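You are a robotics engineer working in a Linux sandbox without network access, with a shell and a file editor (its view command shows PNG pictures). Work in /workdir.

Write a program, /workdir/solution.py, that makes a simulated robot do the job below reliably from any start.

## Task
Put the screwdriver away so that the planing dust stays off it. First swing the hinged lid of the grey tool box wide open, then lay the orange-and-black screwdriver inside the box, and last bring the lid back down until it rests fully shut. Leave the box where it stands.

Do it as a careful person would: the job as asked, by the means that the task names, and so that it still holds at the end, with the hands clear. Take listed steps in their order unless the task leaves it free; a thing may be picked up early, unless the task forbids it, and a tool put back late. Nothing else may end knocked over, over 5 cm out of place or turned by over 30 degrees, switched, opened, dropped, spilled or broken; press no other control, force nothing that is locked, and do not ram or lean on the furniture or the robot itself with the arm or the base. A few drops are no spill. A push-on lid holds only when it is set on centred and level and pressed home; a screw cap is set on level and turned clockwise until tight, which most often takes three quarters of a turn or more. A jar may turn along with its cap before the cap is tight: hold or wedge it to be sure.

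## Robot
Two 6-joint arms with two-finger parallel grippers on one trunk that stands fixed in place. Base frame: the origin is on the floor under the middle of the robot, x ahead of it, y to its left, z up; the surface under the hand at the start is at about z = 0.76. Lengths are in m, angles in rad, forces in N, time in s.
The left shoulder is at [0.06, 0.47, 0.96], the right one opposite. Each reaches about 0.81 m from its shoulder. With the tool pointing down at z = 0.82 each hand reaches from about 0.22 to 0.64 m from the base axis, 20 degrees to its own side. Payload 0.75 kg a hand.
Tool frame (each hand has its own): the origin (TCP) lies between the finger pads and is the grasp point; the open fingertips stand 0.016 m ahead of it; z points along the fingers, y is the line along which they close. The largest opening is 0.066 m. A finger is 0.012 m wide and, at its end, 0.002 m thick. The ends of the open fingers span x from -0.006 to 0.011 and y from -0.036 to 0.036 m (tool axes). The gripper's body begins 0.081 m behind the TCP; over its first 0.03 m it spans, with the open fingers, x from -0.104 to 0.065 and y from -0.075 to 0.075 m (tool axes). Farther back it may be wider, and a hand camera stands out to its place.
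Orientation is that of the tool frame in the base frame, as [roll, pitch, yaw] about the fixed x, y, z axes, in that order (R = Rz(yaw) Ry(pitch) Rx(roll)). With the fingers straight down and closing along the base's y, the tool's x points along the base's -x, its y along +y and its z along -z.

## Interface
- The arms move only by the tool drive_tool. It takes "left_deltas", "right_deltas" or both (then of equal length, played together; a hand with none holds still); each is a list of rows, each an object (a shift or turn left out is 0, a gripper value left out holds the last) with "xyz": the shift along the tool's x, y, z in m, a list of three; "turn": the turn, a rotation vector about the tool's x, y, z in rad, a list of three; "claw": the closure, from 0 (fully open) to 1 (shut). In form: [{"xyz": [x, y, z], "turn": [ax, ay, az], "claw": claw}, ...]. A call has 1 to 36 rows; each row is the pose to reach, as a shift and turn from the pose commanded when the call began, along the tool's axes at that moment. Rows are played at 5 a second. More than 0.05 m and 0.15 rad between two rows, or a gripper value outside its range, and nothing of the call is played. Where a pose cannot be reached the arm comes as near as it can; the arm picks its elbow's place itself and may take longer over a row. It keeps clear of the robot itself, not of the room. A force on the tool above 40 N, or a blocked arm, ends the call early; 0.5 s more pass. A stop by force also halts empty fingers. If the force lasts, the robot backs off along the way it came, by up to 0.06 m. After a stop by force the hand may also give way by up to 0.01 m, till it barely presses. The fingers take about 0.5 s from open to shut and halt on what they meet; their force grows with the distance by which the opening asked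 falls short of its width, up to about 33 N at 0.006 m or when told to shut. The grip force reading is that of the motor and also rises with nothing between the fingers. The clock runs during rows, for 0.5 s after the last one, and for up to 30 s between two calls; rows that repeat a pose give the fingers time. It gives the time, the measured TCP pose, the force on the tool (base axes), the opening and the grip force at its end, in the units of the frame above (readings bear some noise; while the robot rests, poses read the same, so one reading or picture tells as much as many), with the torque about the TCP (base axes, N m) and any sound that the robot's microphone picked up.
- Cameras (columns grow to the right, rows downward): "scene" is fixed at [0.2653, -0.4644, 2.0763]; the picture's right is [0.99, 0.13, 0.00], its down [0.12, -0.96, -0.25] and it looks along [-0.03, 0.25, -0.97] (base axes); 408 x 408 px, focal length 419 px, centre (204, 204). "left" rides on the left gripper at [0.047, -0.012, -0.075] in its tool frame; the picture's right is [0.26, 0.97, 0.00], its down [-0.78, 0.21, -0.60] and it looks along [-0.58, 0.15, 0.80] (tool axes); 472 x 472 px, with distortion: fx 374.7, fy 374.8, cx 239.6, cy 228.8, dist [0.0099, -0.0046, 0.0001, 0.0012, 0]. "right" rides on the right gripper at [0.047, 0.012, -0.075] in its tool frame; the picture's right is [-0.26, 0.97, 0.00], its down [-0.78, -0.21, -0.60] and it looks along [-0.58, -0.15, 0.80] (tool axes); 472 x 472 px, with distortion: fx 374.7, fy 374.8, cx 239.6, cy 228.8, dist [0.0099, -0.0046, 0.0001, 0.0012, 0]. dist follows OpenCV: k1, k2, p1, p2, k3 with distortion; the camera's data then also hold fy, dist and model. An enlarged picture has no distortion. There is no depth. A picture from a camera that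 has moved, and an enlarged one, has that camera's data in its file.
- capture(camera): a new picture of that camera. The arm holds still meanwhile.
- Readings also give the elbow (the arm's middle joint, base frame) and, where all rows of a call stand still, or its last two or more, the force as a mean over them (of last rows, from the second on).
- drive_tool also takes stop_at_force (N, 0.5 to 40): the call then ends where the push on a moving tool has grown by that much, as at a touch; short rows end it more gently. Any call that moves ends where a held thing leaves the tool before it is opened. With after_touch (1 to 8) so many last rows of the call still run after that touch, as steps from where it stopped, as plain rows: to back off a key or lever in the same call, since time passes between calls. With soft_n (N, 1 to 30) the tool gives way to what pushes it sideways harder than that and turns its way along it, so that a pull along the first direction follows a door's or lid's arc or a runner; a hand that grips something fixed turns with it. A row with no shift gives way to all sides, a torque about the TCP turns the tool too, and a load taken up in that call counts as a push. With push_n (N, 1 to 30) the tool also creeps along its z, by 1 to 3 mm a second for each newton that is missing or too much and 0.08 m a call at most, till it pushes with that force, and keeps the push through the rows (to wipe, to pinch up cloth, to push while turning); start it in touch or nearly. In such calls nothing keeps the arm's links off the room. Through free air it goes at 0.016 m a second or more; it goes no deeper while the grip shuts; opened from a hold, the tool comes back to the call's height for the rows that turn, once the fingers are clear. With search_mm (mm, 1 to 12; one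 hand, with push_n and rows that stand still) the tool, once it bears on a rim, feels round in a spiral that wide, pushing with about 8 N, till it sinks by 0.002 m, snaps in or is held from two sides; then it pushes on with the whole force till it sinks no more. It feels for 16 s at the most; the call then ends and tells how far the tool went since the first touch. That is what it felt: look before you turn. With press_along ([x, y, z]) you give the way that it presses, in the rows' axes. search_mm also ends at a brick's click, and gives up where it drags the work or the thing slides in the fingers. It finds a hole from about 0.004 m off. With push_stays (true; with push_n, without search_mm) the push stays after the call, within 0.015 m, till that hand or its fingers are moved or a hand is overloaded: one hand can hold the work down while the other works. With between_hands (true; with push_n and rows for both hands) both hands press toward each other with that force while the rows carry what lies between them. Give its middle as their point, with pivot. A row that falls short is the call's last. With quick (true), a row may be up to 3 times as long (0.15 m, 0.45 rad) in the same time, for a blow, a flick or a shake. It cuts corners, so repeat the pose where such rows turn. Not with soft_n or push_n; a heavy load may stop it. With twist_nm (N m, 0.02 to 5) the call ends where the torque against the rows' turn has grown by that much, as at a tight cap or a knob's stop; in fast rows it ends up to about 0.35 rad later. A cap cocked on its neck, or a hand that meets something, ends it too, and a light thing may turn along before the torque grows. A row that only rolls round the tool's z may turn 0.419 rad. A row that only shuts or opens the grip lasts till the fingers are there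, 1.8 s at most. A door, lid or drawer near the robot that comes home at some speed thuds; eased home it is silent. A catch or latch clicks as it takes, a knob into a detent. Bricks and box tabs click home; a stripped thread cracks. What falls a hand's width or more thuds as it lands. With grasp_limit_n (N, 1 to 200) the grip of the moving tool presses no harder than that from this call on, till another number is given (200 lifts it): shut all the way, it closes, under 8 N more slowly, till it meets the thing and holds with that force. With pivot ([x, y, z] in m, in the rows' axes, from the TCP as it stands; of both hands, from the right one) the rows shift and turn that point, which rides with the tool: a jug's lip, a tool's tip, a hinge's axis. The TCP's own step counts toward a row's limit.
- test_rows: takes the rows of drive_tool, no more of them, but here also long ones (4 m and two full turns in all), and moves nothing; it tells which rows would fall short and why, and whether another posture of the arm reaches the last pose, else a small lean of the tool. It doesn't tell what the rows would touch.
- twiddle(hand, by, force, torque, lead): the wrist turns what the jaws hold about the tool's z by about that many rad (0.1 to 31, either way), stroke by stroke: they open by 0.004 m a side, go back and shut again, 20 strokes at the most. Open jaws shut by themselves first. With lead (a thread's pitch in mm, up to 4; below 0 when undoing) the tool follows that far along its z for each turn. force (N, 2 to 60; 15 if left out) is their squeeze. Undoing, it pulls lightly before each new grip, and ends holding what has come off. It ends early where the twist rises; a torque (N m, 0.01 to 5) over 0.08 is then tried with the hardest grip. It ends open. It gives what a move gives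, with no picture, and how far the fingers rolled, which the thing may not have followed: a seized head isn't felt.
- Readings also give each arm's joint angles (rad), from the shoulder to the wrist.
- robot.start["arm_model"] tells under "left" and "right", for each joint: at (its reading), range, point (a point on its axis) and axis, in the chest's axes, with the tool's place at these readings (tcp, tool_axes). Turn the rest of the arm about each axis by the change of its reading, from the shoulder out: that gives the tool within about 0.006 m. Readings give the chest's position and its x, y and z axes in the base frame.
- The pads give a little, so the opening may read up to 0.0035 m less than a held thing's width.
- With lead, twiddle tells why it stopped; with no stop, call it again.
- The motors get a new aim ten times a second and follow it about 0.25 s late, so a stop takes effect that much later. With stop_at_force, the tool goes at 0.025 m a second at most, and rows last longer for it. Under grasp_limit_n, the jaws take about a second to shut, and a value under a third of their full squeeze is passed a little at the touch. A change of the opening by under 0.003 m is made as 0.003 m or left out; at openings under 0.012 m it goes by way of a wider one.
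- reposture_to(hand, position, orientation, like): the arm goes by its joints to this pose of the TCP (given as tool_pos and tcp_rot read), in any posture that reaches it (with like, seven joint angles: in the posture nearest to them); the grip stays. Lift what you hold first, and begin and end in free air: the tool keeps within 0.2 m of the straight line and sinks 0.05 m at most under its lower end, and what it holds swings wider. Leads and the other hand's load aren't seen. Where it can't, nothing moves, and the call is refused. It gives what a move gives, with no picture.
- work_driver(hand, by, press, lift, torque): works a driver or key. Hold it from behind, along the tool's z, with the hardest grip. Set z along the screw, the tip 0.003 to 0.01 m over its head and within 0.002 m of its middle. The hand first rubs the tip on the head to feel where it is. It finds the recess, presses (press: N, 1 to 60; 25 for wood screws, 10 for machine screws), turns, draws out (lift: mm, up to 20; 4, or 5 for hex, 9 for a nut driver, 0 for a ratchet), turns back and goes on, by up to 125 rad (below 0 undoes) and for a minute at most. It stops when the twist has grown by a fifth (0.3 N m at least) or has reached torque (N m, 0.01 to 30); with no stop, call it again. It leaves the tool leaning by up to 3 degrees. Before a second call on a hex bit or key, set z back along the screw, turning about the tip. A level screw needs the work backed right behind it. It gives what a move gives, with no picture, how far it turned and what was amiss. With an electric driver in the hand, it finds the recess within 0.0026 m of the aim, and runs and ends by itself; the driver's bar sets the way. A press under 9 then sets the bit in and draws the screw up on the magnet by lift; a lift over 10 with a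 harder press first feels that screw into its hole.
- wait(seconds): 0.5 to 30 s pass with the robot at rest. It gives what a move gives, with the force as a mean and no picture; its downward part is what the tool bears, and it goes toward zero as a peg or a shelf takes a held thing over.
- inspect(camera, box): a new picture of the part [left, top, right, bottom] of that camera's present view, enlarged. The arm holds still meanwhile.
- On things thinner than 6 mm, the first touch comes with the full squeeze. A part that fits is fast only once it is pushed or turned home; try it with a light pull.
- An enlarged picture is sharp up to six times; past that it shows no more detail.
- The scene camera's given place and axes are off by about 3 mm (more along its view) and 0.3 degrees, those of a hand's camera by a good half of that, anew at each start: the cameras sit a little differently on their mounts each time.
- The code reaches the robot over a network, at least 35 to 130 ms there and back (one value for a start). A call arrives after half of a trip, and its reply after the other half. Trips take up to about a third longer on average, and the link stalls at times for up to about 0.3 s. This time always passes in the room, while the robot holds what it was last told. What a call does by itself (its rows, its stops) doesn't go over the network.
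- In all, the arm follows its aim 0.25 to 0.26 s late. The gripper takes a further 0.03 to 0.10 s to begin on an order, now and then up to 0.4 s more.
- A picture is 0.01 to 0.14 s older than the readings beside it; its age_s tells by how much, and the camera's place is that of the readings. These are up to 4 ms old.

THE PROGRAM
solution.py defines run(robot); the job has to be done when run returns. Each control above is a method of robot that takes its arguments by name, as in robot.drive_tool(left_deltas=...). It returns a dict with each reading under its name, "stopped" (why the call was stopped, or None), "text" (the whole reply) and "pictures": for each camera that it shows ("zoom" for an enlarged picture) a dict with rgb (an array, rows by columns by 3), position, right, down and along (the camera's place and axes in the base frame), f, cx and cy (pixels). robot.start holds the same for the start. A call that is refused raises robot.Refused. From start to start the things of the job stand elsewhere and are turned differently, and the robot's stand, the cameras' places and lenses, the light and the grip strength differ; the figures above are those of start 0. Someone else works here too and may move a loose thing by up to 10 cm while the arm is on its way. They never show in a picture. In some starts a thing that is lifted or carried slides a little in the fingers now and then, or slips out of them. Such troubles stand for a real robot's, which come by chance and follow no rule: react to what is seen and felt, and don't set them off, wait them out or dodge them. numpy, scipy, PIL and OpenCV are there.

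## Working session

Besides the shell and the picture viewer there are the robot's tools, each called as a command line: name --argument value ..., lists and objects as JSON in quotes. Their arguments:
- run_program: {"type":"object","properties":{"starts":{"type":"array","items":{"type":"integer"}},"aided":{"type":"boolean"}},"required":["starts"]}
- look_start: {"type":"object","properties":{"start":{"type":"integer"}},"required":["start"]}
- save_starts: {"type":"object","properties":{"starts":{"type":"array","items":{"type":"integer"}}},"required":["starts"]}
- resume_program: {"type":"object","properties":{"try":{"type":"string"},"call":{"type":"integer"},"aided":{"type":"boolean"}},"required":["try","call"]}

Start 0 reads:
time_s: 0.0
left_tool_pos: [0.3011, 0.4697, 1.1932]
left_tcp_rot: [3.14, -0.009, -3.14]
left_force: [1.2, 1.1, 0.1]
left_wrist_torque: [0.01, 0.04, 0.0]
left_finger_gap: 0.066
left_gripper_force: 0.0
left_joint angles: [0.002, -0.288, 0.0, 1.417, -0.002, 2.023, 0.003]
left_elbow: [0.0319, 0.4701, 1.2651]
right_tool_pos: [0.2839, -0.2116, 1.1979]
right_tcp_rot: [-3.136, -0.007, -3.14]
right_force: [0.4, -0.7, -0.1]
right_wrist_torque: [-0.03, 0.03, 0.02]
right_finger_gap: 0.066
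right_gripper_force: 0.1
right_joint angles: [0.855, 0.068, 0.0, 1.009, 0.002, 2.075, 0.853]
right_elbow: [0.1119, -0.4101, 1.255]
chest position: [-0.0001, 0.0002, 0.96]
chest axes: [[1.0, -0.0002, 0.0], [0.0002, 1.0, 0.0], [0.0, 0.0, 1.0]]
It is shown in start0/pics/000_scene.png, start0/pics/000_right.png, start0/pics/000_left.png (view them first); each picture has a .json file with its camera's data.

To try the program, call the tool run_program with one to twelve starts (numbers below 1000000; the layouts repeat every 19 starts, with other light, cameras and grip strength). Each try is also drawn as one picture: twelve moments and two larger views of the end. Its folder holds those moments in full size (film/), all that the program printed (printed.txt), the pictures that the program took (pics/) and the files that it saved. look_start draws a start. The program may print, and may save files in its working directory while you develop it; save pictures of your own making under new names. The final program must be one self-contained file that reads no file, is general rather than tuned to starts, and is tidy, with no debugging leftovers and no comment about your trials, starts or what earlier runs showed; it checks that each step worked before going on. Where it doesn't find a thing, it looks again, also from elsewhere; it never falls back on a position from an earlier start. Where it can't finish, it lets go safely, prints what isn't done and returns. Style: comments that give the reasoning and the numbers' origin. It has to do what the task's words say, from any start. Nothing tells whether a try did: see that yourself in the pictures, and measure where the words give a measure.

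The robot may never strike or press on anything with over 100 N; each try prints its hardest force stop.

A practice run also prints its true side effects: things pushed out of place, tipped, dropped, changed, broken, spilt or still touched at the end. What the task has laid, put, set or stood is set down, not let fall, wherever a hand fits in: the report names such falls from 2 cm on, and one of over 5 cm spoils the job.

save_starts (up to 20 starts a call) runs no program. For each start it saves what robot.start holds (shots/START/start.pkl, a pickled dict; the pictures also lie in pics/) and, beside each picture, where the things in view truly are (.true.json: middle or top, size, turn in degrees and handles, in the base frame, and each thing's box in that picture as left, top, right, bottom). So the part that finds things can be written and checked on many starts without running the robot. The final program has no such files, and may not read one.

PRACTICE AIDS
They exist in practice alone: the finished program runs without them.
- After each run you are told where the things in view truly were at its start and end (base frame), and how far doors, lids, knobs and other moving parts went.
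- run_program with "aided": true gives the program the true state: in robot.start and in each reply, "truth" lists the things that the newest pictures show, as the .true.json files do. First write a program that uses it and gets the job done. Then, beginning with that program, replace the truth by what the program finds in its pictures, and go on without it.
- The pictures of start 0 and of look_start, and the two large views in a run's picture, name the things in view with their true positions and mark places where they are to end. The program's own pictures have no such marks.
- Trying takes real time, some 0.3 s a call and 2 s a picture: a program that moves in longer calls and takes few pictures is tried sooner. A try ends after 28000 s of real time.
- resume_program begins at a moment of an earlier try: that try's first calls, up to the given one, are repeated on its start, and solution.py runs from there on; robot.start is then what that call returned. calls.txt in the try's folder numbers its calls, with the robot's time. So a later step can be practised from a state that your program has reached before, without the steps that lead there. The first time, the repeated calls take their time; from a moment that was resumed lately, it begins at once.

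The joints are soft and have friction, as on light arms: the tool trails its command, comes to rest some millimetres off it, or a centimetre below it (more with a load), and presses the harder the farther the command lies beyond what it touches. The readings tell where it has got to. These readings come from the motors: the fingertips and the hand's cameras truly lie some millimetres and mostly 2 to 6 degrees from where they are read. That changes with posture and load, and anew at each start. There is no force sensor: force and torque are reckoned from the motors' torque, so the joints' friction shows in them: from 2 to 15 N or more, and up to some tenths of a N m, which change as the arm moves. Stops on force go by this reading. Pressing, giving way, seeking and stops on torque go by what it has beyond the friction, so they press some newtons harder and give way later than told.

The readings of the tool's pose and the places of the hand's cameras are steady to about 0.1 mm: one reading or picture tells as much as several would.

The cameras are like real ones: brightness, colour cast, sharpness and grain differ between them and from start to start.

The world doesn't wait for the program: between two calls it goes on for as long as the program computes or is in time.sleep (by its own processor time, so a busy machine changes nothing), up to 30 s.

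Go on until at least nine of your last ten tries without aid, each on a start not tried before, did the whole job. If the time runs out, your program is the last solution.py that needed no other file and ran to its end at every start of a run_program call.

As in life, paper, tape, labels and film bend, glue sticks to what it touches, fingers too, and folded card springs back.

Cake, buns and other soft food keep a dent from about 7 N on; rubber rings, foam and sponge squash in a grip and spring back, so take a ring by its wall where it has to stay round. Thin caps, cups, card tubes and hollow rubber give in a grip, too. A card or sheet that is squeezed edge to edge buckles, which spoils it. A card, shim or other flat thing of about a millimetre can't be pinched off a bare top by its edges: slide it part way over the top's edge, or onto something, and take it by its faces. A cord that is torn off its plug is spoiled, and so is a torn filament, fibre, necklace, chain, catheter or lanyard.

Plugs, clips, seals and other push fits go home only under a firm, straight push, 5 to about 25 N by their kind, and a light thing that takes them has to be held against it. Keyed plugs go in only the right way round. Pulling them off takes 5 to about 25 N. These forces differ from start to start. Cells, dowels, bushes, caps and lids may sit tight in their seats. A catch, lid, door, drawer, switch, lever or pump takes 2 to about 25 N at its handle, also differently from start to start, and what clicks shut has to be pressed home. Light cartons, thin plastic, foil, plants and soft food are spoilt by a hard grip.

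```bash
cd /workdir; ls -laR . | head -50; cat start0/pics/*.json; nproc; free -g; python3 -c "import numpy, scipy, cv2, PIL; print(numpy.__version__, scipy.__version__, cv2.__version__, PIL.__version__)"; pip list 2>/dev/null
```

```text
.:
total 16
drwxr-xr-x  4 agent agent 4096 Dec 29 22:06 .
drwxr-xr-x 22 root  root  4096 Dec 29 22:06 ..
drwxr-xr-x  2 agent agent 4096 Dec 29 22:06 pics
drwxr-xr-x  3 agent agent 4096 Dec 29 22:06 start0

./pics:
total 8
drwxr-xr-x 2 agent agent 4096 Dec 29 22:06 .
drwxr-xr-x 4 agent agent 4096 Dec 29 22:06 ..

./start0:
total 12
drwxr-xr-x 3 agent agent 4096 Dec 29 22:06 .
drwxr-xr-x 4 agent agent 4096 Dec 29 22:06 ..
drwxr-xr-x 2 agent agent 4096 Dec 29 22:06 pics

./start0/pics:
total 776
drwxr-xr-x 2 agent agent   4096 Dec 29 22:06 .
drwxr-xr-x 3 agent agent   4096 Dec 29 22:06 ..
-rw-r--r-- 1 agent agent    274 Jan  1  1970 000_left.json
-rw-r--r-- 1 agent agent 253468 Jan  1  1970 000_left.png
-rw-r--r-- 1 agent agent    278 Jan  1  1970 000_right.json
-rw-r--r-- 1 agent agent 240485 Jan  1  1970 000_right.png
-rw-r--r-- 1 agent agent    196 Jan  1  1970 000_scene.json
-rw-r--r-- 1 agent agent 274920 Jan  1  1970 000_scene.png
{"position": [0.2555, 0.4568, 1.2693], "right": [-0.2581, 0.9661, 0.0029], "down": [0.7798, 0.2066, 0.591], "along": [0.5703, 0.1547, -0.8068], "f": 374.7, "cx": 239.6, "cy": 228.8, "fy": 374.8, "dist": [0.0099, -0.0046, 0.0001, 0.0012, 0], "model": "radial", "age_s": 0.02}{"position": [0.2387, -0.1979, 1.2732], "right": [0.2545, 0.967, -0.0069], "down": [0.7794, -0.2008, 0.5934], "along": [0.5725, -0.1565, -0.8048], "f": 374.7, "cx": 239.6, "cy": 228.8, "fy": 374.8, "dist": [0.0099, -0.0046, 0.0001, 0.0012, 0], "model": "radial", "age_s": 0.016}{"position": [0.2653, -0.4644, 2.0763], "right": [0.992, 0.1264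, 0.0], "down": [0.1224, -0.9611, -0.2477], "along": [-0.0313, 0.2457, -0.9688], "f": 419.3, "cx": 204.0, "cy": 204.0, "age_s": 0.04}2
               total        used        free      shared  buff/cache   available
Mem:               3           0           3           0           0           3
Swap:              0           0           0
2.3.5 1.16.1 4.12.0 12.3.0
```

View /workdir/start0/pics/000_scene.png

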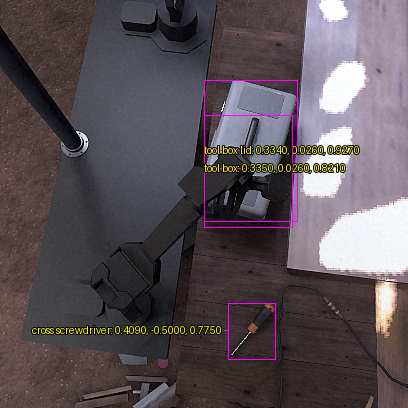

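View /workdir/start0/pics/000_right.png

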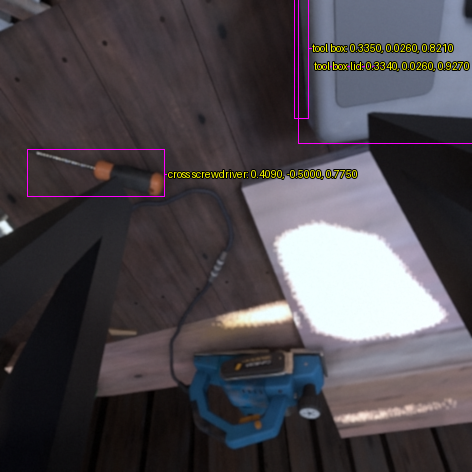

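View /workdir/start0/pics/000_left.png

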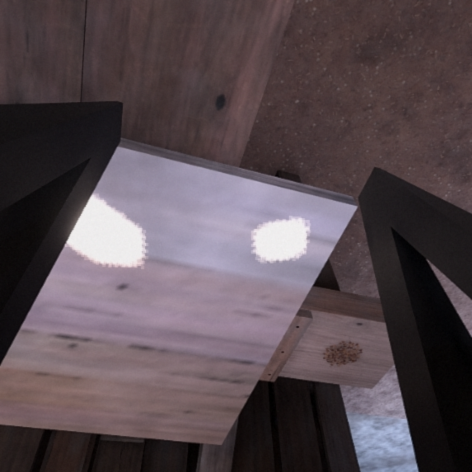

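save_starts --starts '[0,1,2,3,4,5,6,7,8,9,10,11,12,13,14,15,16,17,18]'

```text
shots/0: start.pkl, pics/000_scene.true.json, pics/000_right.true.json, pics/000_left.true.json
shots/1: start.pkl, pics/000_scene.true.json, pics/000_right.true.json, pics/000_left.true.json
shots/2: start.pkl, pics/000_scene.true.json, pics/000_right.true.json, pics/000_left.true.json
shots/3: start.pkl, pics/000_scene.true.json, pics/000_right.true.json, pics/000_left.true.json
shots/4: start.pkl, pics/000_scene.true.json, pics/000_right.true.json, pics/000_left.true.json
shots/5: start.pkl, pics/000_scene.true.json, pics/000_right.true.json, pics/000_left.true.json
shots/6: start.pkl, pics/000_scene.true.json, pics/000_right.true.json, pics/000_left.true.json
shots/7: start.pkl, pics/000_scene.true.json, pics/000_right.true.json, pics/000_left.true.json
shots/8: start.pkl, pics/000_scene.true.json, pics/000_right.true.json, pics/000_left.true.json
shots/9: start.pkl, pics/000_scene.true.json, pics/000_right.true.json, pics/000_left.true.json
shots/10: start.pkl, pics/000_scene.true.json, pics/000_right.true.json, pics/000_left.true.json
shots/11: start.pkl, pics/000_scene.true.json, pics/000_right.true.json, pics/000_left.true.json
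shots/12: start.pkl, pics/000_scene.true.json, pics/000_right.true.json, pics/000_left.true.json
shots/13: start.pkl, pics/000_scene.true.json, pics/000_right.true.json, pics/000_left.true.json
shots/14: start.pkl, pics/000_scene.true.json, pics/000_right.true.json, pics/000_left.true.json
shots/15: start.pkl, pics/000_scene.true.json, pics/000_right.true.json, pics/000_left.true.json
shots/16: start.pkl, pics/000_scene.true.json, pics/000_right.true.json, pics/000_left.true.json
shots/17: start.pkl, pics/000_scene.true.json, pics/000_right.true.json, pics/000_left.true.json
shots/18: start.pkl, pics/000_scene.true.json, pics/000_right.true.json, pics/000_left.true.json
```

look_start --start 1

```text
time_s: 0.0
left_tool_pos: [0.3004, 0.4704, 1.1937]
left_tcp_rot: [3.141, -0.007, 3.14]
left_force: [-0.3, 0.3, -1.3]
left_wrist_torque: [0.03, -0.07, -0.02]
left_finger_gap: 0.066
left_gripper_force: 0.1
left_joint angles: [-0.002, -0.291, 0.0, 1.419, 0.002, 2.023, -0.003]
left_elbow: [0.031, 0.47, 1.2641]
right_tool_pos: [0.2605, -0.1287, 1.1977]
right_tcp_rot: [-3.134, -0.005, -3.14]
right_force: [0.4, 1.0, 0.7]
right_wrist_torque: [-0.02, 0.03, 0.01]
right_finger_gap: 0.066
right_gripper_force: 0.0
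right_joint angles: [1.04, 0.325, 0.0, 0.637, 0.0, 2.19, 1.038]
right_elbow: [0.1369, -0.3387, 1.2249]
chest position: [0.0001, -0.0, 0.9599]
chest axes: [[1.0, 0.0, 0.0], [0.0, 1.0, 0.0], [0.0, 0.0, 1.0]]
pictures: runs/002_start1/pics/000_scene.png, runs/002_start1/pics/000_right.png, runs/002_start1/pics/000_left.png
```

```bash
cd /workdir; ls shots/0 shots/0/pics; cat shots/0/pics/000_scene.true.json; echo; python3 -c "
import pickle
d=pickle.load(open('shots/0/start.pkl','rb'))
for k,v in d.items():
    if k=='pictures':
        for c,p in v.items(): print(c,{a:(b if a!='rgb' else b.shape) for a,b in p.items()})
    else: print(k,repr(v))
"
for i in $(seq 0 18); do echo $i; cat shots/$i/pics/000_scene.true.json | tr -d '\n '; echo; done
```

```text
shots/0:
pics
start.pkl

shots/0/pics:
000_left.json
000_left.png
000_left.true.json
000_right.json
000_right.png
000_right.true.json
000_scene.json
000_scene.png
000_scene.true.json
{"time_s": 0.0, "things": [{"name": "tool box lid", "centre": [0.334, 0.026, 0.927], "handles": [[0.229, 0.044, 0.89]], "moves": "turns", "axis": [0.17, 0.99, 0.0], "pivot": [0.44, 0.008, 0.884], "now": -0.0, "shut_open": [0.0, 105.0], "box": [204, 80, 297, 221]}, {"name": "cross screwdriver", "centre": [0.409, -0.5, 0.775], "size": [0.204, 0.034, 0.031], "yaw": -123.0, "tilt": 0, "foot_top_z": [0.76, 0.791], "handles": [[0.44, -0.453, 0.775]], "box": [228, 303, 275, 359]}, {"name": "tool box", "centre": [0.335, 0.026, 0.821], "size": [0.4, 0.208, 0.123], "yaw": -100.0, "tilt": 0, "foot_top_z": [0.76, 0.883], "box": [204, 115, 292, 227]}]}
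stopped None
text 'time_s: 0.0\nleft_tool_pos: [0.3011, 0.4697, 1.1932]\nleft_tcp_rot: [3.14, -0.009, -3.14]\nleft_force: [1.2, 1.1, 0.1]\nleft_wrist_torque: [0.01, 0.04, 0.0]\nleft_finger_gap: 0.066\nleft_gripper_force: 0.0\nleft_joint angles: [0.002, -0.288, 0.0, 1.417, -0.002, 2.023, 0.003]\nleft_elbow: [0.0319, 0.4701, 1.2651]\nright_tool_pos: [0.2839, -0.2116, 1.1979]\nright_tcp_rot: [-3.136, -0.007, -3.14]\nright_force: [0.4, -0.7, -0.1]\nright_wrist_torque: [-0.03, 0.03, 0.02]\nright_finger_gap: 0.066\nright_gripper_force: 0.1\nright_joint angles: [0.855, 0.068, 0.0, 1.009, 0.002, 2.075, 0.853]\nright_elbow: [0.1119, -0.4101, 1.255]\nchest position: [-0.0001, 0.0002, 0.96]\nchest axes: [[1.0, -0.0002, 0.0], [0.0002, 1.0, 0.0], [0.0, 0.0, 1.0]]'
time_s 0.0
left_tool_pos [0.3011, 0.4697, 1.1932]
left_tcp_rot [3.14, -0.009, -3.14]
left_force [1.2, 1.1, 0.1]
left_wrist_torque [0.01, 0.04, 0.0]
left_finger_gap 0.066
left_gripper_force 0.0
left_joint angles [0.002, -0.288, 0.0, 1.417, -0.002, 2.023, 0.003]
left_elbow [0.0319, 0.4701, 1.2651]
right_tool_pos [0.2839, -0.2116, 1.1979]
right_tcp_rot [-3.136, -0.007, -3.14]
right_force [0.4, -0.7, -0.1]
right_wrist_torque [-0.03, 0.03, 0.02]
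right_finger_gap 0.066
right_gripper_force 0.1
right_joint angles [0.855, 0.068, 0.0, 1.009, 0.002, 2.075, 0.853]
right_elbow [0.1119, -0.4101, 1.255]
chest position [-0.0001, 0.0002, 0.96]
chest axes [[1.0, -0.0002, 0.0], [0.0002, 1.0, 0.0], [0.0, 0.0, 1.0]]
scene {'position': array([ 0.2653, -0.4644,  2.0763]), 'right': array([0.992 , 0.1264, 0.    ]), 'down': array([ 0.1224, -0.9611, -0.2477]), 'along': array([-0.0313,  0.2457, -0.9688]), 'f': 419.3, 'cx': 204.0, 'cy': 204.0, 'age_s': 0.04, 'rgb': (408, 408, 3)}
right {'position': array([ 0.2387, -0.1979,  1.2732]), 'right': array([ 0.2545,  0.967 , -0.0069]), 'down': array([ 0.7794, -0.2008,  0.5934]), 'along': array([ 0.5725, -0.1565, -0.8048]), 'f': 374.7, 'cx': 239.6, 'cy': 228.8, 'fy': 374.8, 'dist': array([ 0.0099, -0.0046,  0.0001,  0.0012,  0.    ]), 'model': 'radial', 'age_s': 0.016, 'rgb': (472, 472, 3)}
left {'position': array([0.2555, 0.4568, 1.2693]), 'right': array([-0.2581,  0.9661,  0.0029]), 'down': array([0.7798, 0.2066, 0.591 ]), 'along': array([ 0.5703,  0.1547, -0.8068]), 'f': 374.7, 'cx': 239.6, 'cy': 228.8, 'fy': 374.8, 'dist': array([ 0.0099, -0.0046,  0.0001,  0.0012,  0.    ]), 'model': 'radial', 'age_s': 0.02, 'rgb': (472, 472, 3)}
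arm_model {'left': {'at': [0.00209, -0.28868, 0.0, 1.41721, -0.00105, 2.02231, 0.00297], 'range': [[-3.05433, 3.05433], [-1.81514, 1.22173], [0.0, 0.0], [0.03491, 3.10669], [-3.05433, 3.05433], [-1.8326, 2.19911], [-3.05433, 3.05433]], 'point': [[0.06, 0.47, -0.0481], [0.06, 0.47, 0.0], [0.06, 0.47, 0.0], [0.0317, 0.4701, 0.3045], [0.2124, 0.4697, 0.3902], [0.3028, 0.4695, 0.433], [0.3018, 0.4696, 0.3282]], 'axis': [[0.0, 0.0, -1.0], [0.0021, 1.0, 0.0], [0.0, 0.0, 0.0], [0.0021, 1.0, 0.0], [-0.9037, 0.0019, -0.4281], [0.0016, 1.0, 0.001], [0.0091, -0.001, 1.0]], 'slides': [False, False, False, False, False, False, False], 'tcp': [0.301, 0.4697, 0.2332], 'tool_axes': [[-1.0, -0.0021, 0.0083], [-0.0021, 1.0, 0.001], [-0.0083, 0.001, -1.0]]}, 'right': {'at': [0.85556, 0.06772, 0.0, 1.0081, 0.00175, 2.07485, 0.85399], 'range': [[-3.05433, 3.05433], [-1.81514, 1.22173], [0.0, 0.0], [0.03491, 3.10669], [-3.05433, 3.05433], [-1.8326, 2.19911], [-3.05433, 3.05433]], 'point': [[0.06, -0.47, -0.048], [0.06, -0.47, 0.0], [0.06, -0.47, 0.0], [0.1123, -0.4098, 0.2953], [0.2277, -0.277, 0.3903], [0.2854, -0.2105, 0.4378], [0.2846, -0.2111, 0.333]], 'axis': [[0.0, 0.0, 1.0], [-0.755, 0.6558, 0.0], [0.0, 0.0, 0.0], [-0.755, 0.6558, 0.0], [0.5771, 0.6643, 0.475], [-0.7555, 0.6551, 0.0016], [-0.0071, -0.0058, -1.0]], 'slides': [False, False, False, False, False, False, False], 'tcp': [0.284, -0.2117, 0.238], 'tool_axes': [[-1.0, -0.0017, 0.0064], [-0.0017, 1.0, -0.0058], [-0.0063, -0.0058, -1.0]]}}
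0
{"time_s":0.0,"things":[{"name":"toolboxlid","centre":[0.334,0.026,0.927],"handles":[[0.229,0.044,0.89]],"moves":"turns","axis":[0.17,0.99,0.0],"pivot":[0.44,0.008,0.884],"now":-0.0,"shut_open":[0.0,105.0],"box":[204,80,297,221]},{"name":"crossscrewdriver","centre":[0.409,-0.5,0.775],"size":[0.204,0.034,0.031],"yaw":-123.0,"tilt":0,"foot_top_z":[0.76,0.791],"handles":[[0.44,-0.453,0.775]],"box":[228,303,275,359]},{"name":"toolbox","centre":[0.335,0.026,0.821],"size":[0.4,0.208,0.123],"yaw":-100.0,"tilt":0,"foot_top_z":[0.76,0.883],"box":[204,115,292,227]}]}
1
{"time_s":0.0,"things":[{"name":"toolboxlid","centre":[0.332,0.064,0.927],"handles":[[0.227,0.047,0.89]],"moves":"turns","axis":[-0.16,0.99,0.0],"pivot":[0.438,0.081,0.884],"now":-0.0,"shut_open":[0.0,105.0],"box":[194,138,365,296]},{"name":"crossscrewdriver","centre":[0.373,-0.444,0.775],"size":[0.204,0.034,0.031],"yaw":-98.0,"tilt":0,"foot_top_z":[0.76,0.791],"handles":[[0.38,-0.388,0.775]],"box":[79,314,153,350]},{"name":"toolbox","centre":[0.333,0.064,0.821],"size":[0.4,0.208,0.123],"yaw":-81.0,"tilt":0,"foot_top_z":[0.76,0.883],"box":[195,212,349,298]}]}
2
{"time_s":0.0,"things":[{"name":"toolboxlid","centre":[0.363,0.057,0.927],"handles":[[0.257,0.049,0.89]],"moves":"turns","axis":[-0.07,1.0,0.0],"pivot":[0.47,0.065,0.884],"now":-0.0,"shut_open":[0.0,105.0],"box":[178,224,362,332]},{"name":"crossscrewdriver","centre":[0.422,-0.384,0.775],"size":[0.204,0.034,0.031],"yaw":-98.0,"tilt":0,"foot_top_z":[0.76,0.791],"handles":[[0.43,-0.328,0.775]],"box":[48,266,125,297]},{"name":"toolbox","centre":[0.364,0.057,0.821],"size":[0.4,0.208,0.123],"yaw":-86.0,"tilt":0,"foot_top_z":[0.76,0.883],"box":[197,319,348,332]}]}
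3
{"time_s":0.0,"things":[{"name":"toolboxlid","centre":[0.378,0.034,0.927],"handles":[[0.272,0.03,0.89]],"moves":"turns","axis":[-0.04,1.0,0.0],"pivot":[0.485,0.038,0.884],"now":-0.0,"shut_open":[0.0,105.0],"box":[154,164,294,242]},{"name":"crossscrewdriver","centre":[0.335,-0.326,0.775],"size":[0.204,0.034,0.031],"yaw":-46.0,"tilt":0,"foot_top_z":[0.76,0.791],"handles":[[0.295,-0.286,0.775]],"box":[309,207,349,251]},{"name":"toolbox","centre":[0.379,0.034,0.821],"size":[0.4,0.208,0.123],"yaw":-88.0,"tilt":0,"foot_top_z":[0.76,0.883],"box":[157,232,289,252]}]}
4
{"time_s":0.0,"things":[{"name":"toolboxlid","centre":[0.354,0.154,0.927],"handles":[[0.249,0.142,0.89]],"moves":"turns","axis":[-0.11,0.99,0.0],"pivot":[0.46,0.165,0.884],"now":-0.0,"shut_open":[0.0,105.0],"box":[51,93,263,260]},{"name":"crossscrewdriver","centre":[0.409,-0.226,0.775],"size":[0.204,0.034,0.031],"yaw":-93.0,"tilt":0,"foot_top_z":[0.76,0.791],"handles":[[0.412,-0.17,0.775]],"box":[276,227,353,284]},{"name":"toolbox","centre":[0.355,0.154,0.821],"size":[0.4,0.208,0.123],"yaw":-84.0,"tilt":0,"foot_top_z":[0.76,0.883],"box":[59,182,222,262]}]}
5
{"time_s":0.0,"things":[{"name":"toolboxlid","centre":[0.369,0.016,0.927],"handles":[[0.263,0.018,0.89]],"moves":"turns","axis":[0.02,1.0,0.0],"pivot":[0.476,0.014,0.884],"now":-0.0,"shut_open":[0.0,105.0],"box":[147,148,267,232]},{"name":"crossscrewdriver","centre":[0.372,-0.476,0.775],"size":[0.204,0.034,0.031],"yaw":117.0,"tilt":0,"foot_top_z":[0.76,0.791],"handles":[[0.398,-0.526,0.775]],"box":[302,223,354,237]},{"name":"toolbox","centre":[0.37,0.016,0.821],"size":[0.4,0.208,0.123],"yaw":-91.0,"tilt":0,"foot_top_z":[0.76,0.883],"box":[151,203,251,235]}]}
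6
{"time_s":0.0,"things":[{"name":"toolboxlid","centre":[0.402,-0.038,0.927],"handles":[[0.296,-0.036,0.89]],"moves":"turns","axis":[0.02,1.0,0.0],"pivot":[0.509,-0.041,0.884],"now":-0.0,"shut_open":[0.0,105.0],"box":[171,177,294,243]},{"name":"crossscrewdriver","centre":[0.331,-0.413,0.775],"size":[0.204,0.034,0.031],"yaw":-62.0,"tilt":0,"foot_top_z":[0.76,0.791],"handles":[[0.304,-0.363,0.775]],"box":[308,233,355,259]},{"name":"toolbox","centre":[0.403,-0.038,0.821],"size":[0.4,0.208,0.123],"yaw":-91.0,"tilt":0,"foot_top_z":[0.76,0.883],"box":[172,236,289,253]}]}
7
{"time_s":0.0,"things":[{"name":"toolboxlid","centre":[0.364,-0.048,0.927],"handles":[[0.26,-0.068,0.89]],"moves":"turns","axis":[-0.19,0.98,0.0],"pivot":[0.469,-0.028,0.884],"now":-0.0,"shut_open":[0.0,105.0],"box":[180,158,322,250]},{"name":"crossscrewdriver","centre":[0.369,-0.394,0.775],"size":[0.204,0.034,0.031],"yaw":-123.0,"tilt":0,"foot_top_z":[0.76,0.791],"handles":[[0.4,-0.347,0.775]],"box":[317,193,373,225]},{"name":"toolbox","centre":[0.365,-0.048,0.821],"size":[0.4,0.208,0.123],"yaw":-79.0,"tilt":0,"foot_top_z":[0.76,0.883],"box":[183,207,316,259]}]}
8
{"time_s":0.0,"things":[{"name":"toolboxlid","centre":[0.364,-0.022,0.927],"handles":[[0.258,-0.028,0.89]],"moves":"turns","axis":[-0.05,1.0,0.0],"pivot":[0.471,-0.016,0.884],"now":-0.0,"shut_open":[0.0,105.0],"box":[174,165,315,247]},{"name":"crossscrewdriver","centre":[0.313,-0.323,0.775],"size":[0.204,0.034,0.031],"yaw":-18.0,"tilt":0,"foot_top_z":[0.76,0.791],"handles":[[0.259,-0.306,0.775]],"box":[322,203,334,258]},{"name":"toolbox","centre":[0.365,-0.022,0.821],"size":[0.4,0.208,0.123],"yaw":-87.0,"tilt":0,"foot_top_z":[0.76,0.883],"box":[181,231,310,257]}]}
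9
{"time_s":0.0,"things":[{"name":"toolboxlid","centre":[0.391,0.014,0.927],"handles":[[0.287,0.033,0.89]],"moves":"turns","axis":[0.18,0.98,0.0],"pivot":[0.496,-0.005,0.884],"now":-0.0,"shut_open":[0.0,105.0],"box":[51,138,214,258]},{"name":"crossscrewdriver","centre":[0.313,-0.398,0.775],"size":[0.204,0.034,0.031],"yaw":-99.0,"tilt":0,"foot_top_z":[0.76,0.791],"handles":[[0.322,-0.342,0.775]],"box":[238,158,290,181]},{"name":"toolbox","centre":[0.392,0.014,0.821],"size":[0.4,0.208,0.123],"yaw":-100.0,"tilt":0,"foot_top_z":[0.76,0.883],"box":[77,207,214,265]}]}
10
{"time_s":0.0,"things":[{"name":"toolboxlid","centre":[0.393,0.015,0.927],"handles":[[0.287,0.01,0.89]],"moves":"turns","axis":[-0.05,1.0,0.0],"pivot":[0.5,0.02,0.884],"now":-0.0,"shut_open":[0.0,105.0],"box":[152,145,318,279]},{"name":"crossscrewdriver","centre":[0.417,-0.255,0.775],"size":[0.204,0.034,0.031],"yaw":172.0,"tilt":0,"foot_top_z":[0.76,0.791],"handles":[[0.473,-0.262,0.775]],"box":[296,239,343,297]},{"name":"toolbox","centre":[0.394,0.015,0.821],"size":[0.4,0.208,0.123],"yaw":-87.0,"tilt":0,"foot_top_z":[0.76,0.883],"box":[153,211,284,287]}]}
11
{"time_s":0.0,"things":[{"name":"toolboxlid","centre":[0.39,0.001,0.927],"handles":[[0.284,-0.006,0.89]],"moves":"turns","axis":[-0.06,1.0,0.0],"pivot":[0.497,0.008,0.884],"now":-0.0,"shut_open":[0.0,105.0],"box":[149,195,371,350]},{"name":"crossscrewdriver","centre":[0.367,-0.338,0.775],"size":[0.204,0.034,0.031],"yaw":148.0,"tilt":0,"foot_top_z":[0.76,0.791],"handles":[[0.415,-0.368,0.775]],"box":[77,256,118,346]},{"name":"toolbox","centre":[0.391,0.001,0.821],"size":[0.4,0.208,0.123],"yaw":-86.0,"tilt":0,"foot_top_z":[0.76,0.883],"box":[198,209,345,346]}]}
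12
{"time_s":0.0,"things":[{"name":"toolboxlid","centre":[0.304,0.051,0.927],"handles":[[0.198,0.053,0.89]],"moves":"turns","axis":[0.02,1.0,0.0],"pivot":[0.411,0.049,0.884],"now":-0.0,"shut_open":[0.0,105.0],"box":[39,142,209,245]},{"name":"crossscrewdriver","centre":[0.287,-0.301,0.775],"size":[0.204,0.034,0.031],"yaw":-33.0,"tilt":0,"foot_top_z":[0.76,0.791],"handles":[[0.239,-0.27,0.775]],"box":[231,200,280,256]},{"name":"toolbox","centre":[0.305,0.051,0.821],"size":[0.4,0.208,0.123],"yaw":-91.0,"tilt":0,"foot_top_z":[0.76,0.883],"box":[51,191,207,249]}]}
13
{"time_s":0.0,"things":[{"name":"toolboxlid","centre":[0.372,0.025,0.927],"handles":[[0.266,0.025,0.89]],"moves":"turns","axis":[0.0,1.0,0.0],"pivot":[0.479,0.025,0.884],"now":-0.0,"shut_open":[0.0,105.0],"box":[153,125,305,242]},{"name":"crossscrewdriver","centre":[0.307,-0.29,0.775],"size":[0.204,0.034,0.031],"yaw":64.0,"tilt":0,"foot_top_z":[0.76,0.791],"handles":[[0.282,-0.341,0.775]],"box":[304,230,362,282]},{"name":"toolbox","centre":[0.373,0.025,0.821],"size":[0.4,0.208,0.123],"yaw":-90.0,"tilt":0,"foot_top_z":[0.76,0.883],"box":[155,197,294,250]}]}
14
{"time_s":0.0,"things":[{"name":"toolboxlid","centre":[0.365,0.0,0.927],"handles":[[0.26,-0.017,0.891]],"moves":"turns","axis":[-0.15,0.99,0.0],"pivot":[0.471,0.016,0.884],"now":-0.0,"shut_open":[0.0,105.0],"box":[221,96,344,278]},{"name":"crossscrewdriver","centre":[0.409,-0.368,0.775],"size":[0.204,0.034,0.031],"yaw":81.0,"tilt":0,"foot_top_z":[0.76,0.791],"handles":[[0.4,-0.424,0.775]],"box":[192,293,244,359]},{"name":"toolbox","centre":[0.366,0.0,0.821],"size":[0.4,0.208,0.123],"yaw":-81.0,"tilt":0,"foot_top_z":[0.76,0.883]}]}
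15
{"time_s":0.0,"things":[{"name":"toolboxlid","centre":[0.322,0.171,0.927],"handles":[[0.216,0.163,0.89]],"moves":"turns","axis":[-0.08,1.0,0.0],"pivot":[0.429,0.179,0.884],"now":-0.0,"shut_open":[0.0,105.0],"box":[35,136,183,230]},{"name":"crossscrewdriver","centre":[0.326,-0.216,0.775],"size":[0.204,0.034,0.031],"yaw":-1.0,"tilt":0,"foot_top_z":[0.76,0.791],"handles":[[0.27,-0.215,0.775]],"box":[234,150,245,210]},{"name":"toolbox","centre":[0.323,0.171,0.821],"size":[0.4,0.208,0.123],"yaw":-86.0,"tilt":0,"foot_top_z":[0.76,0.883],"box":[55,204,183,232]}]}
16
{"time_s":0.0,"things":[{"name":"toolboxlid","centre":[0.372,0.025,0.927],"handles":[[0.266,0.025,0.89]],"moves":"turns","axis":[0.0,1.0,0.0],"pivot":[0.479,0.025,0.884],"now":-0.0,"shut_open":[0.0,105.0],"box":[163,133,340,269]},{"name":"crossscrewdriver","centre":[0.326,-0.273,0.775],"size":[0.204,0.034,0.031],"yaw":152.0,"tilt":0,"foot_top_z":[0.76,0.791],"handles":[[0.376,-0.3,0.775]],"box":[324,249,386,303]},{"name":"toolbox","centre":[0.373,0.025,0.821],"size":[0.4,0.208,0.123],"yaw":-90.0,"tilt":0,"foot_top_z":[0.76,0.883],"box":[165,210,318,279]}]}
17
{"time_s":0.0,"things":[{"name":"toolboxlid","centre":[0.424,-0.012,0.927],"handles":[[0.318,-0.009,0.89]],"moves":"turns","axis":[0.03,1.0,0.0],"pivot":[0.531,-0.015,0.884],"now":-0.0,"shut_open":[0.0,105.0],"box":[64,138,259,337]},{"name":"crossscrewdriver","centre":[0.477,-0.363,0.768],"size":[0.204,0.034,0.031],"yaw":-157.0,"tilt":157,"foot_top_z":[0.736,0.8],"handles":[[0.529,-0.341,0.775]],"box":[204,114,267,140]},{"name":"toolbox","centre":[0.425,-0.012,0.821],"size":[0.4,0.208,0.123],"yaw":-92.0,"tilt":0,"foot_top_z":[0.76,0.883],"box":[137,204,257,338]}]}
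18
{"time_s":0.0,"things":[{"name":"toolboxlid","centre":[0.372,0.025,0.927],"handles":[[0.266,0.025,0.89]],"moves":"turns","axis":[0.0,1.0,0.0],"pivot":[0.479,0.025,0.884],"now":-0.0,"shut_open":[0.0,105.0],"box":[153,164,292,254]},{"name":"crossscrewdriver","centre":[0.339,-0.34,0.775],"size":[0.204,0.034,0.031],"yaw":-119.0,"tilt":0,"foot_top_z":[0.76,0.791],"handles":[[0.366,-0.291,0.775]],"box":[304,231,358,276]},{"name":"toolbox","centre":[0.373,0.025,0.821],"size":[0.4,0.208,0.123],"yaw":-90.0,"tilt":0,"foot_top_z":[0.76,0.883],"box":[156,229,282,263]}]}
```

```bash
cd /workdir; mkdir -p view; python3 -c "
from PIL import Image, ImageDraw
import pickle
for name,rng in (('a',range(0,9)),('b',range(9,19))):
    rng=list(rng)
    W=Image.new('RGB',(408*(3 if name=='a' else 4),408*3))
    n=3 if name=='a' else 4
    for j,i in enumerate(rng):
        d=pickle.load(open(f'shots/{i}/start.pkl','rb'))
        im=Image.fromarray(d['pictures']['scene']['rgb']); ImageDraw.Draw(im).text((4,4),str(i),fill=(255,255,0))
        W.paste(im,((j%n)*408,(j//n)*408))
    W.save(f'view/scenes_{name}.png')
"
```

```text
(no output)
```

View /workdir/view/scenes_a.png

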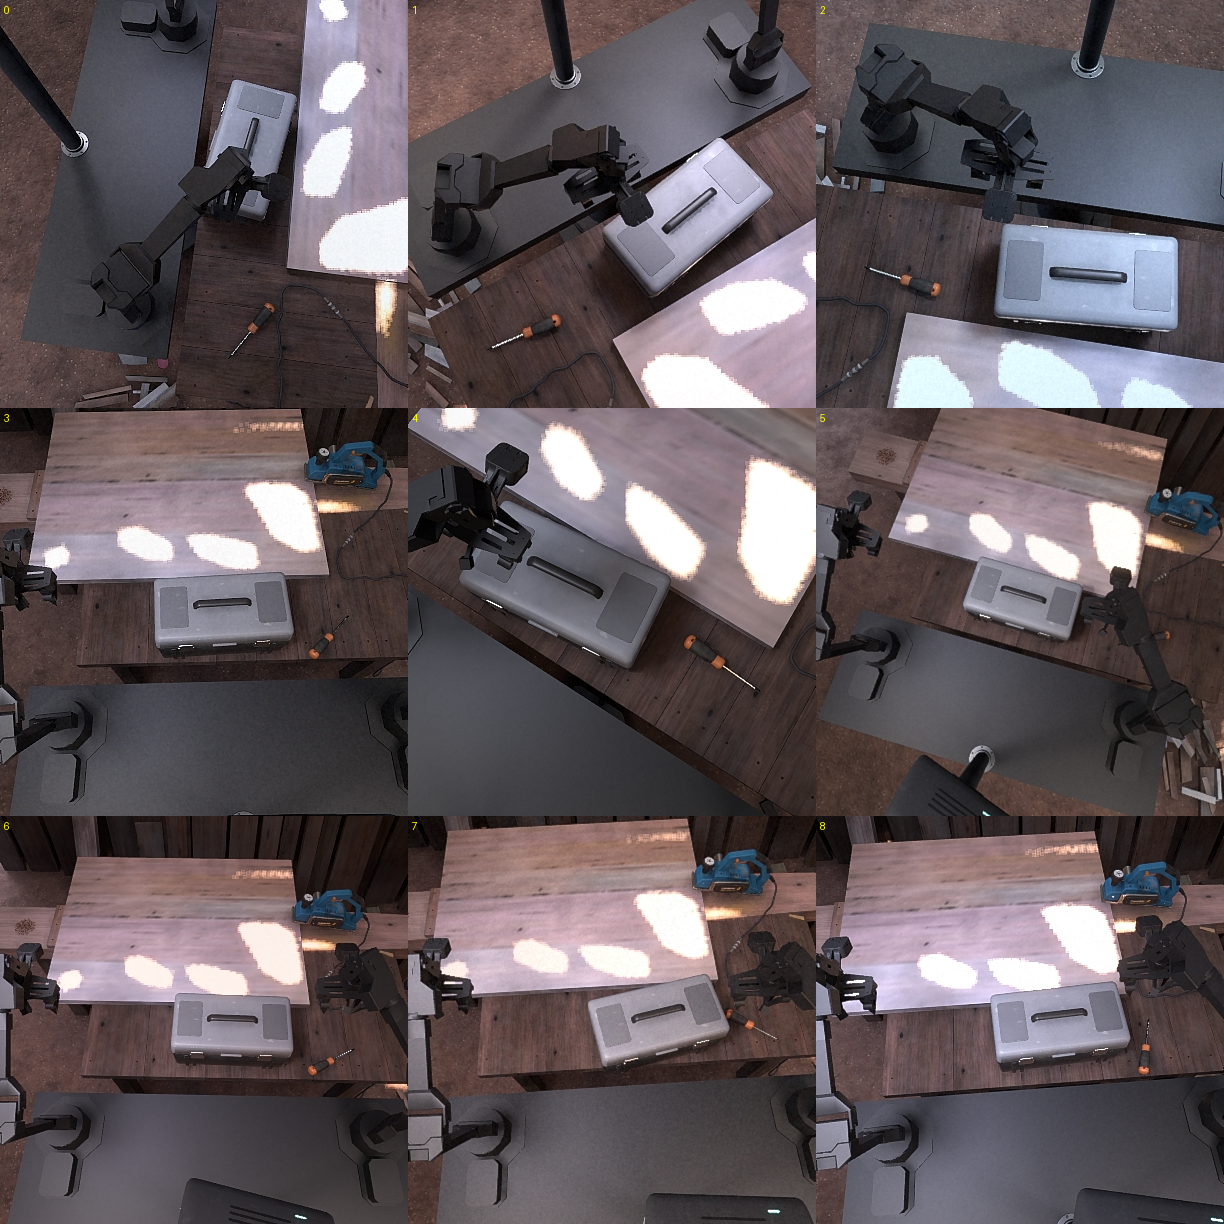

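View /workdir/view/scenes_b.png

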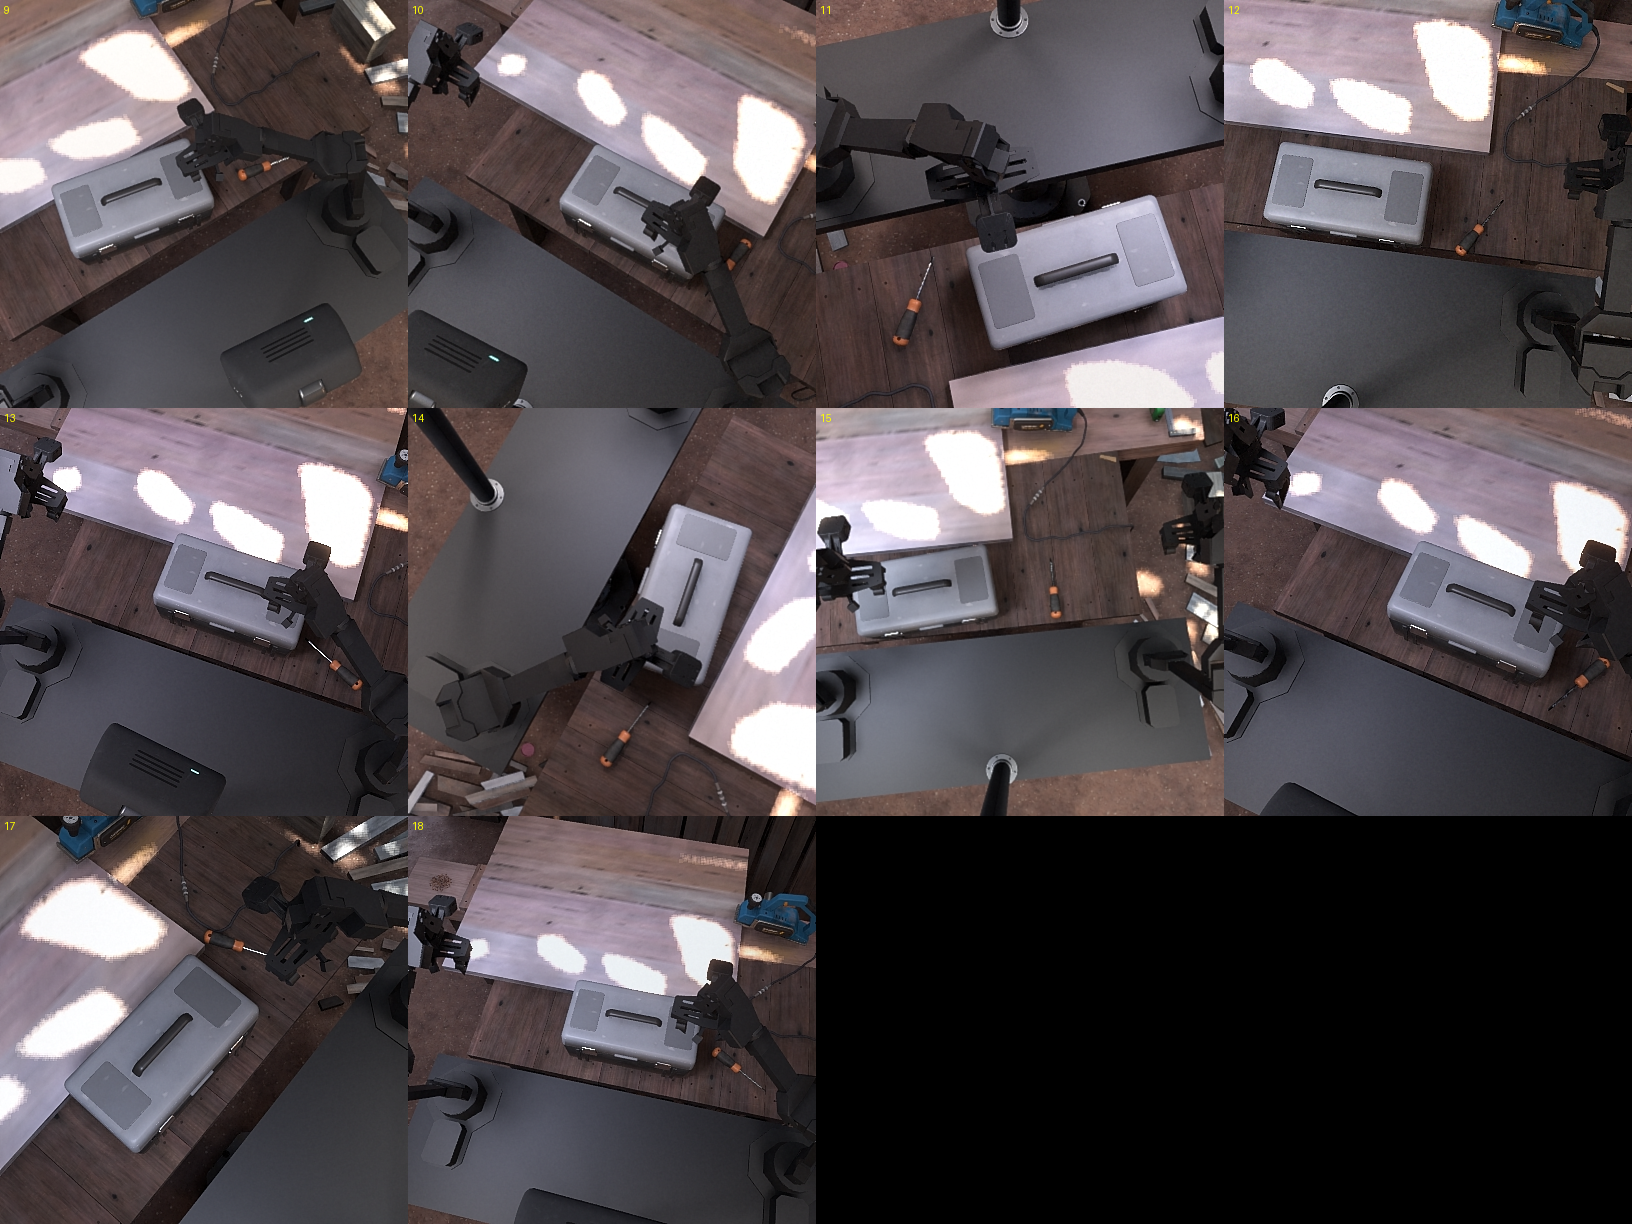

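```bash
cd /workdir; ls runs; python3 -c "
import pickle, numpy as np
np.set_printoptions(precision=3,suppress=True)
for i in range(19):
    d=pickle.load(open(f'shots/{i}/start.pkl','rb'))
    p=d['pictures']['scene']
    print(i,p['position'],p['along'],p['f'],p['rgb'].shape,p.get('dist'),'L',d['left_tool_pos'],'R',d['right_tool_pos'],d['right_tcp_rot'],d['chest position'], d['arm_model']['right']['point'][0], d['pictures']['right']['f'],d['pictures']['right']['rgb'].shape)
"
cat > solution.py <<'EOF'
import numpy as np
def project(p, P):
    d = np.asarray(P) - p['position']
    z = d @ p['along']
    return np.array([p['cx'] + p['f']*(d@p['right'])/z, p['cy'] + p['f']*(d@p['down'])/z])
def run(robot):
    s = robot.start
    print(s['truth'])
    tr = s['truth']
    if isinstance(tr, dict): tr = tr.get('things', tr)
    lid = [t for t in tr if t['name']=='tool box lid'][0]
    sd = [t for t in tr if 'screwdriver' in t['name']][0]
    p = s['pictures']['scene']
    for P,h in ((lid['centre'],90),(lid['handles'][0],34),(lid['centre'],34),(sd['centre'],40)):
        u,v = project(p,P)
        r = robot.inspect(camera='scene', box=[int(u-h),int(v-h),int(u+h),int(v+h)])
        print(r['text']); print({k:(v if k!='rgb' else v.shape) for k,v in r['pictures']['zoom'].items()})
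EOF
```

```text
002_start1
0 [ 0.265 -0.464  2.076] [-0.031  0.246 -0.969] 419.3 (408, 408, 3) None L [0.3011, 0.4697, 1.1932] R [0.2839, -0.2116, 1.1979] [-3.136, -0.007, -3.14] [-0.0001, 0.0002, 0.96] [0.06, -0.47, -0.048] 374.7 (472, 472, 3)
1 [ 0.51  -0.257  2.046] [-0.247  0.141 -0.959] 472.6 (408, 408, 3) None L [0.3004, 0.4704, 1.1937] R [0.2605, -0.1287, 1.1977] [-3.134, -0.005, -3.14] [0.0001, -0.0, 0.9599] [0.06, -0.47, -0.048] 374.7 (472, 472, 3)
2 [ 0.519 -0.07   2.057] [-0.256 -0.041 -0.966] 510.7 (408, 408, 3) None L [0.3007, 0.4697, 1.1934] R [0.2549, -0.1389, 1.1978] [-3.135, -0.007, -3.14] [0.0002, -0.0001, 0.9598] [0.06, -0.47, -0.048] 374.7 (472, 472, 3)
3 [-0.076  0.103  1.957] [ 0.393 -0.012 -0.92 ] 384.4 (408, 408, 3) None L [0.3004, 0.4707, 1.1574] R [0.3004, -0.47, 1.1581] [-3.14, -0.007, 3.14] [0.0, -0.0001, 0.9601] [0.06, -0.47, -0.0481] 374.7 (472, 472, 3)
4 [ 0.151 -0.089  1.956] [ 0.178  0.114 -0.977] 522.6 (408, 408, 3) None L [0.2818, 0.2154, 1.198] R [0.301, -0.4699, 1.1581] [3.14, -0.005, 3.138] [-0.0, -0.0, 0.9599] [0.06, -0.47, -0.0481] 374.7 (472, 472, 3)
5 [ 0.035 -0.067  2.102] [ 0.237  0.066 -0.969] 341.2 (408, 408, 3) None L [0.3012, 0.47, 1.1965] R [0.2753, -0.223, 1.1978] [-3.133, -0.004, 3.141] [-0.0, -0.0, 0.9599] [0.06, -0.47, -0.048] 374.7 (472, 472, 3)
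6 [-0.121  0.05   1.99 ] [ 0.445  0.007 -0.895] 356.3 (408, 408, 3) None L [0.3006, 0.4702, 1.1951] R [0.3101, -0.2807, 1.1987] [-3.138, -0.005, -3.14] [0.0, 0.0001, 0.9601] [0.06, -0.47, -0.048] 374.7 (472, 472, 3)
7 [-0.093  0.119  2.012] [ 0.386 -0.026 -0.922] 385.7 (408, 408, 3) None L [0.301, 0.4696, 1.1952] R [0.2687, -0.2312, 1.198] [-3.135, -0.005, 3.141] [-0.0001, 0.0002, 0.9602] [0.06, -0.47, -0.048] 374.7 (472, 472, 3)
8 [-0.099  0.128  1.965] [ 0.406 -0.028 -0.913] 381.2 (408, 408, 3) None L [0.3006, 0.4703, 1.1929] R [0.3018, -0.1857, 1.1974] [-3.135, -0.007, -3.14] [0.0001, 0.0001, 0.96] [0.06, -0.47, -0.0481] 374.7 (472, 472, 3)
9 [-0.143  0.125  2.34 ] [ 0.274 -0.17  -0.947] 560.5 (408, 408, 3) None L [0.3007, 0.4697, 1.1949] R [0.2511, -0.1456, 1.1976] [-3.133, -0.005, -3.141] [-0.0001, -0.0, 0.96] [0.06, -0.47, -0.048] 374.7 (472, 472, 3)
10 [-0.124 -0.208  2.28 ] [ 0.321  0.205 -0.924] 560.5 (408, 408, 3) None L [0.3005, 0.47, 1.195] R [0.2577, -0.1343, 1.1977] [-3.133, -0.005, 3.142] [-0.0001, 0.0002, 0.96] [0.06, -0.47, -0.048] 374.7 (472, 472, 3)
11 [ 0.454 -0.131  2.025] [-0.193  0.045 -0.98 ] 560.5 (408, 408, 3) None L [0.301, 0.47, 1.1941] R [0.2554, -0.1377, 1.1976] [-3.133, -0.005, -3.141] [0.0001, 0.0001, 0.9601] [0.06, -0.47, -0.048] 374.7 (472, 472, 3)
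12 [ 0.051 -0.183  1.981] [ 0.224  0.03  -0.974] 435.6 (408, 408, 3) None L [0.3007, 0.4698, 1.1581] R [0.3004, -0.4697, 1.1582] [-3.141, -0.007, 3.14] [0.0001, -0.0001, 0.9601] [0.06, -0.47, -0.048] 374.7 (472, 472, 3)
13 [-0.166 -0.077  2.306] [ 0.308  0.109 -0.945] 560.5 (408, 408, 3) None L [0.3008, 0.4702, 1.1925] R [0.2541, -0.1398, 1.1974] [-3.133, -0.003, -3.141] [-0.0002, 0.0001, 0.96] [0.06, -0.47, -0.048] 374.7 (472, 472, 3)
14 [ 0.287 -0.23   2.054] [-0.05   0.092 -0.995] 480.1 (408, 408, 3) None L [0.3009, 0.4701, 1.1944] R [0.2997, -0.1897, 1.1978] [-3.135, -0.007, -3.141] [-0.0002, 0.0001, 0.9601] [0.06, -0.47, -0.048] 374.7 (472, 472, 3)
15 [ 0.064 -0.083  1.955] [ 0.162 -0.016 -0.987] 370.4 (408, 408, 3) None L [0.2685, 0.2311, 1.1984] R [0.3007, -0.4696, 1.1584] [3.141, -0.007, 3.14] [-0.0001, -0.0, 0.96] [0.06, -0.47, -0.0481] 374.7 (472, 472, 3)
16 [-0.091 -0.036  1.956] [ 0.349  0.149 -0.925] 476.2 (408, 408, 3) None L [0.3009, 0.4701, 1.1937] R [0.2551, -0.1383, 1.1971] [-3.131, -0.005, 3.141] [-0.0001, -0.0001, 0.96] [0.06, -0.47, -0.0481] 374.7 (472, 472, 3)
17 [0.153 0.181 2.048] [ 0.202 -0.245 -0.948] 560.5 (408, 408, 3) None L [0.3005, 0.4704, 1.1947] R [0.2811, -0.2158, 1.1979] [-3.134, -0.005, 3.142] [-0.0, -0.0002, 0.9601] [0.06, -0.47, -0.0481] 374.7 (472, 472, 3)
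18 [-0.1   -0.005  1.995] [ 0.388  0.082 -0.918] 390.6 (408, 408, 3) None L [0.3008, 0.47, 1.1944] R [0.2567, -0.1357, 1.198] [-3.133, -0.005, -3.141] [-0.0, -0.0, 0.9599] [0.06, -0.47, -0.048] 374.7 (472, 472, 3)
```

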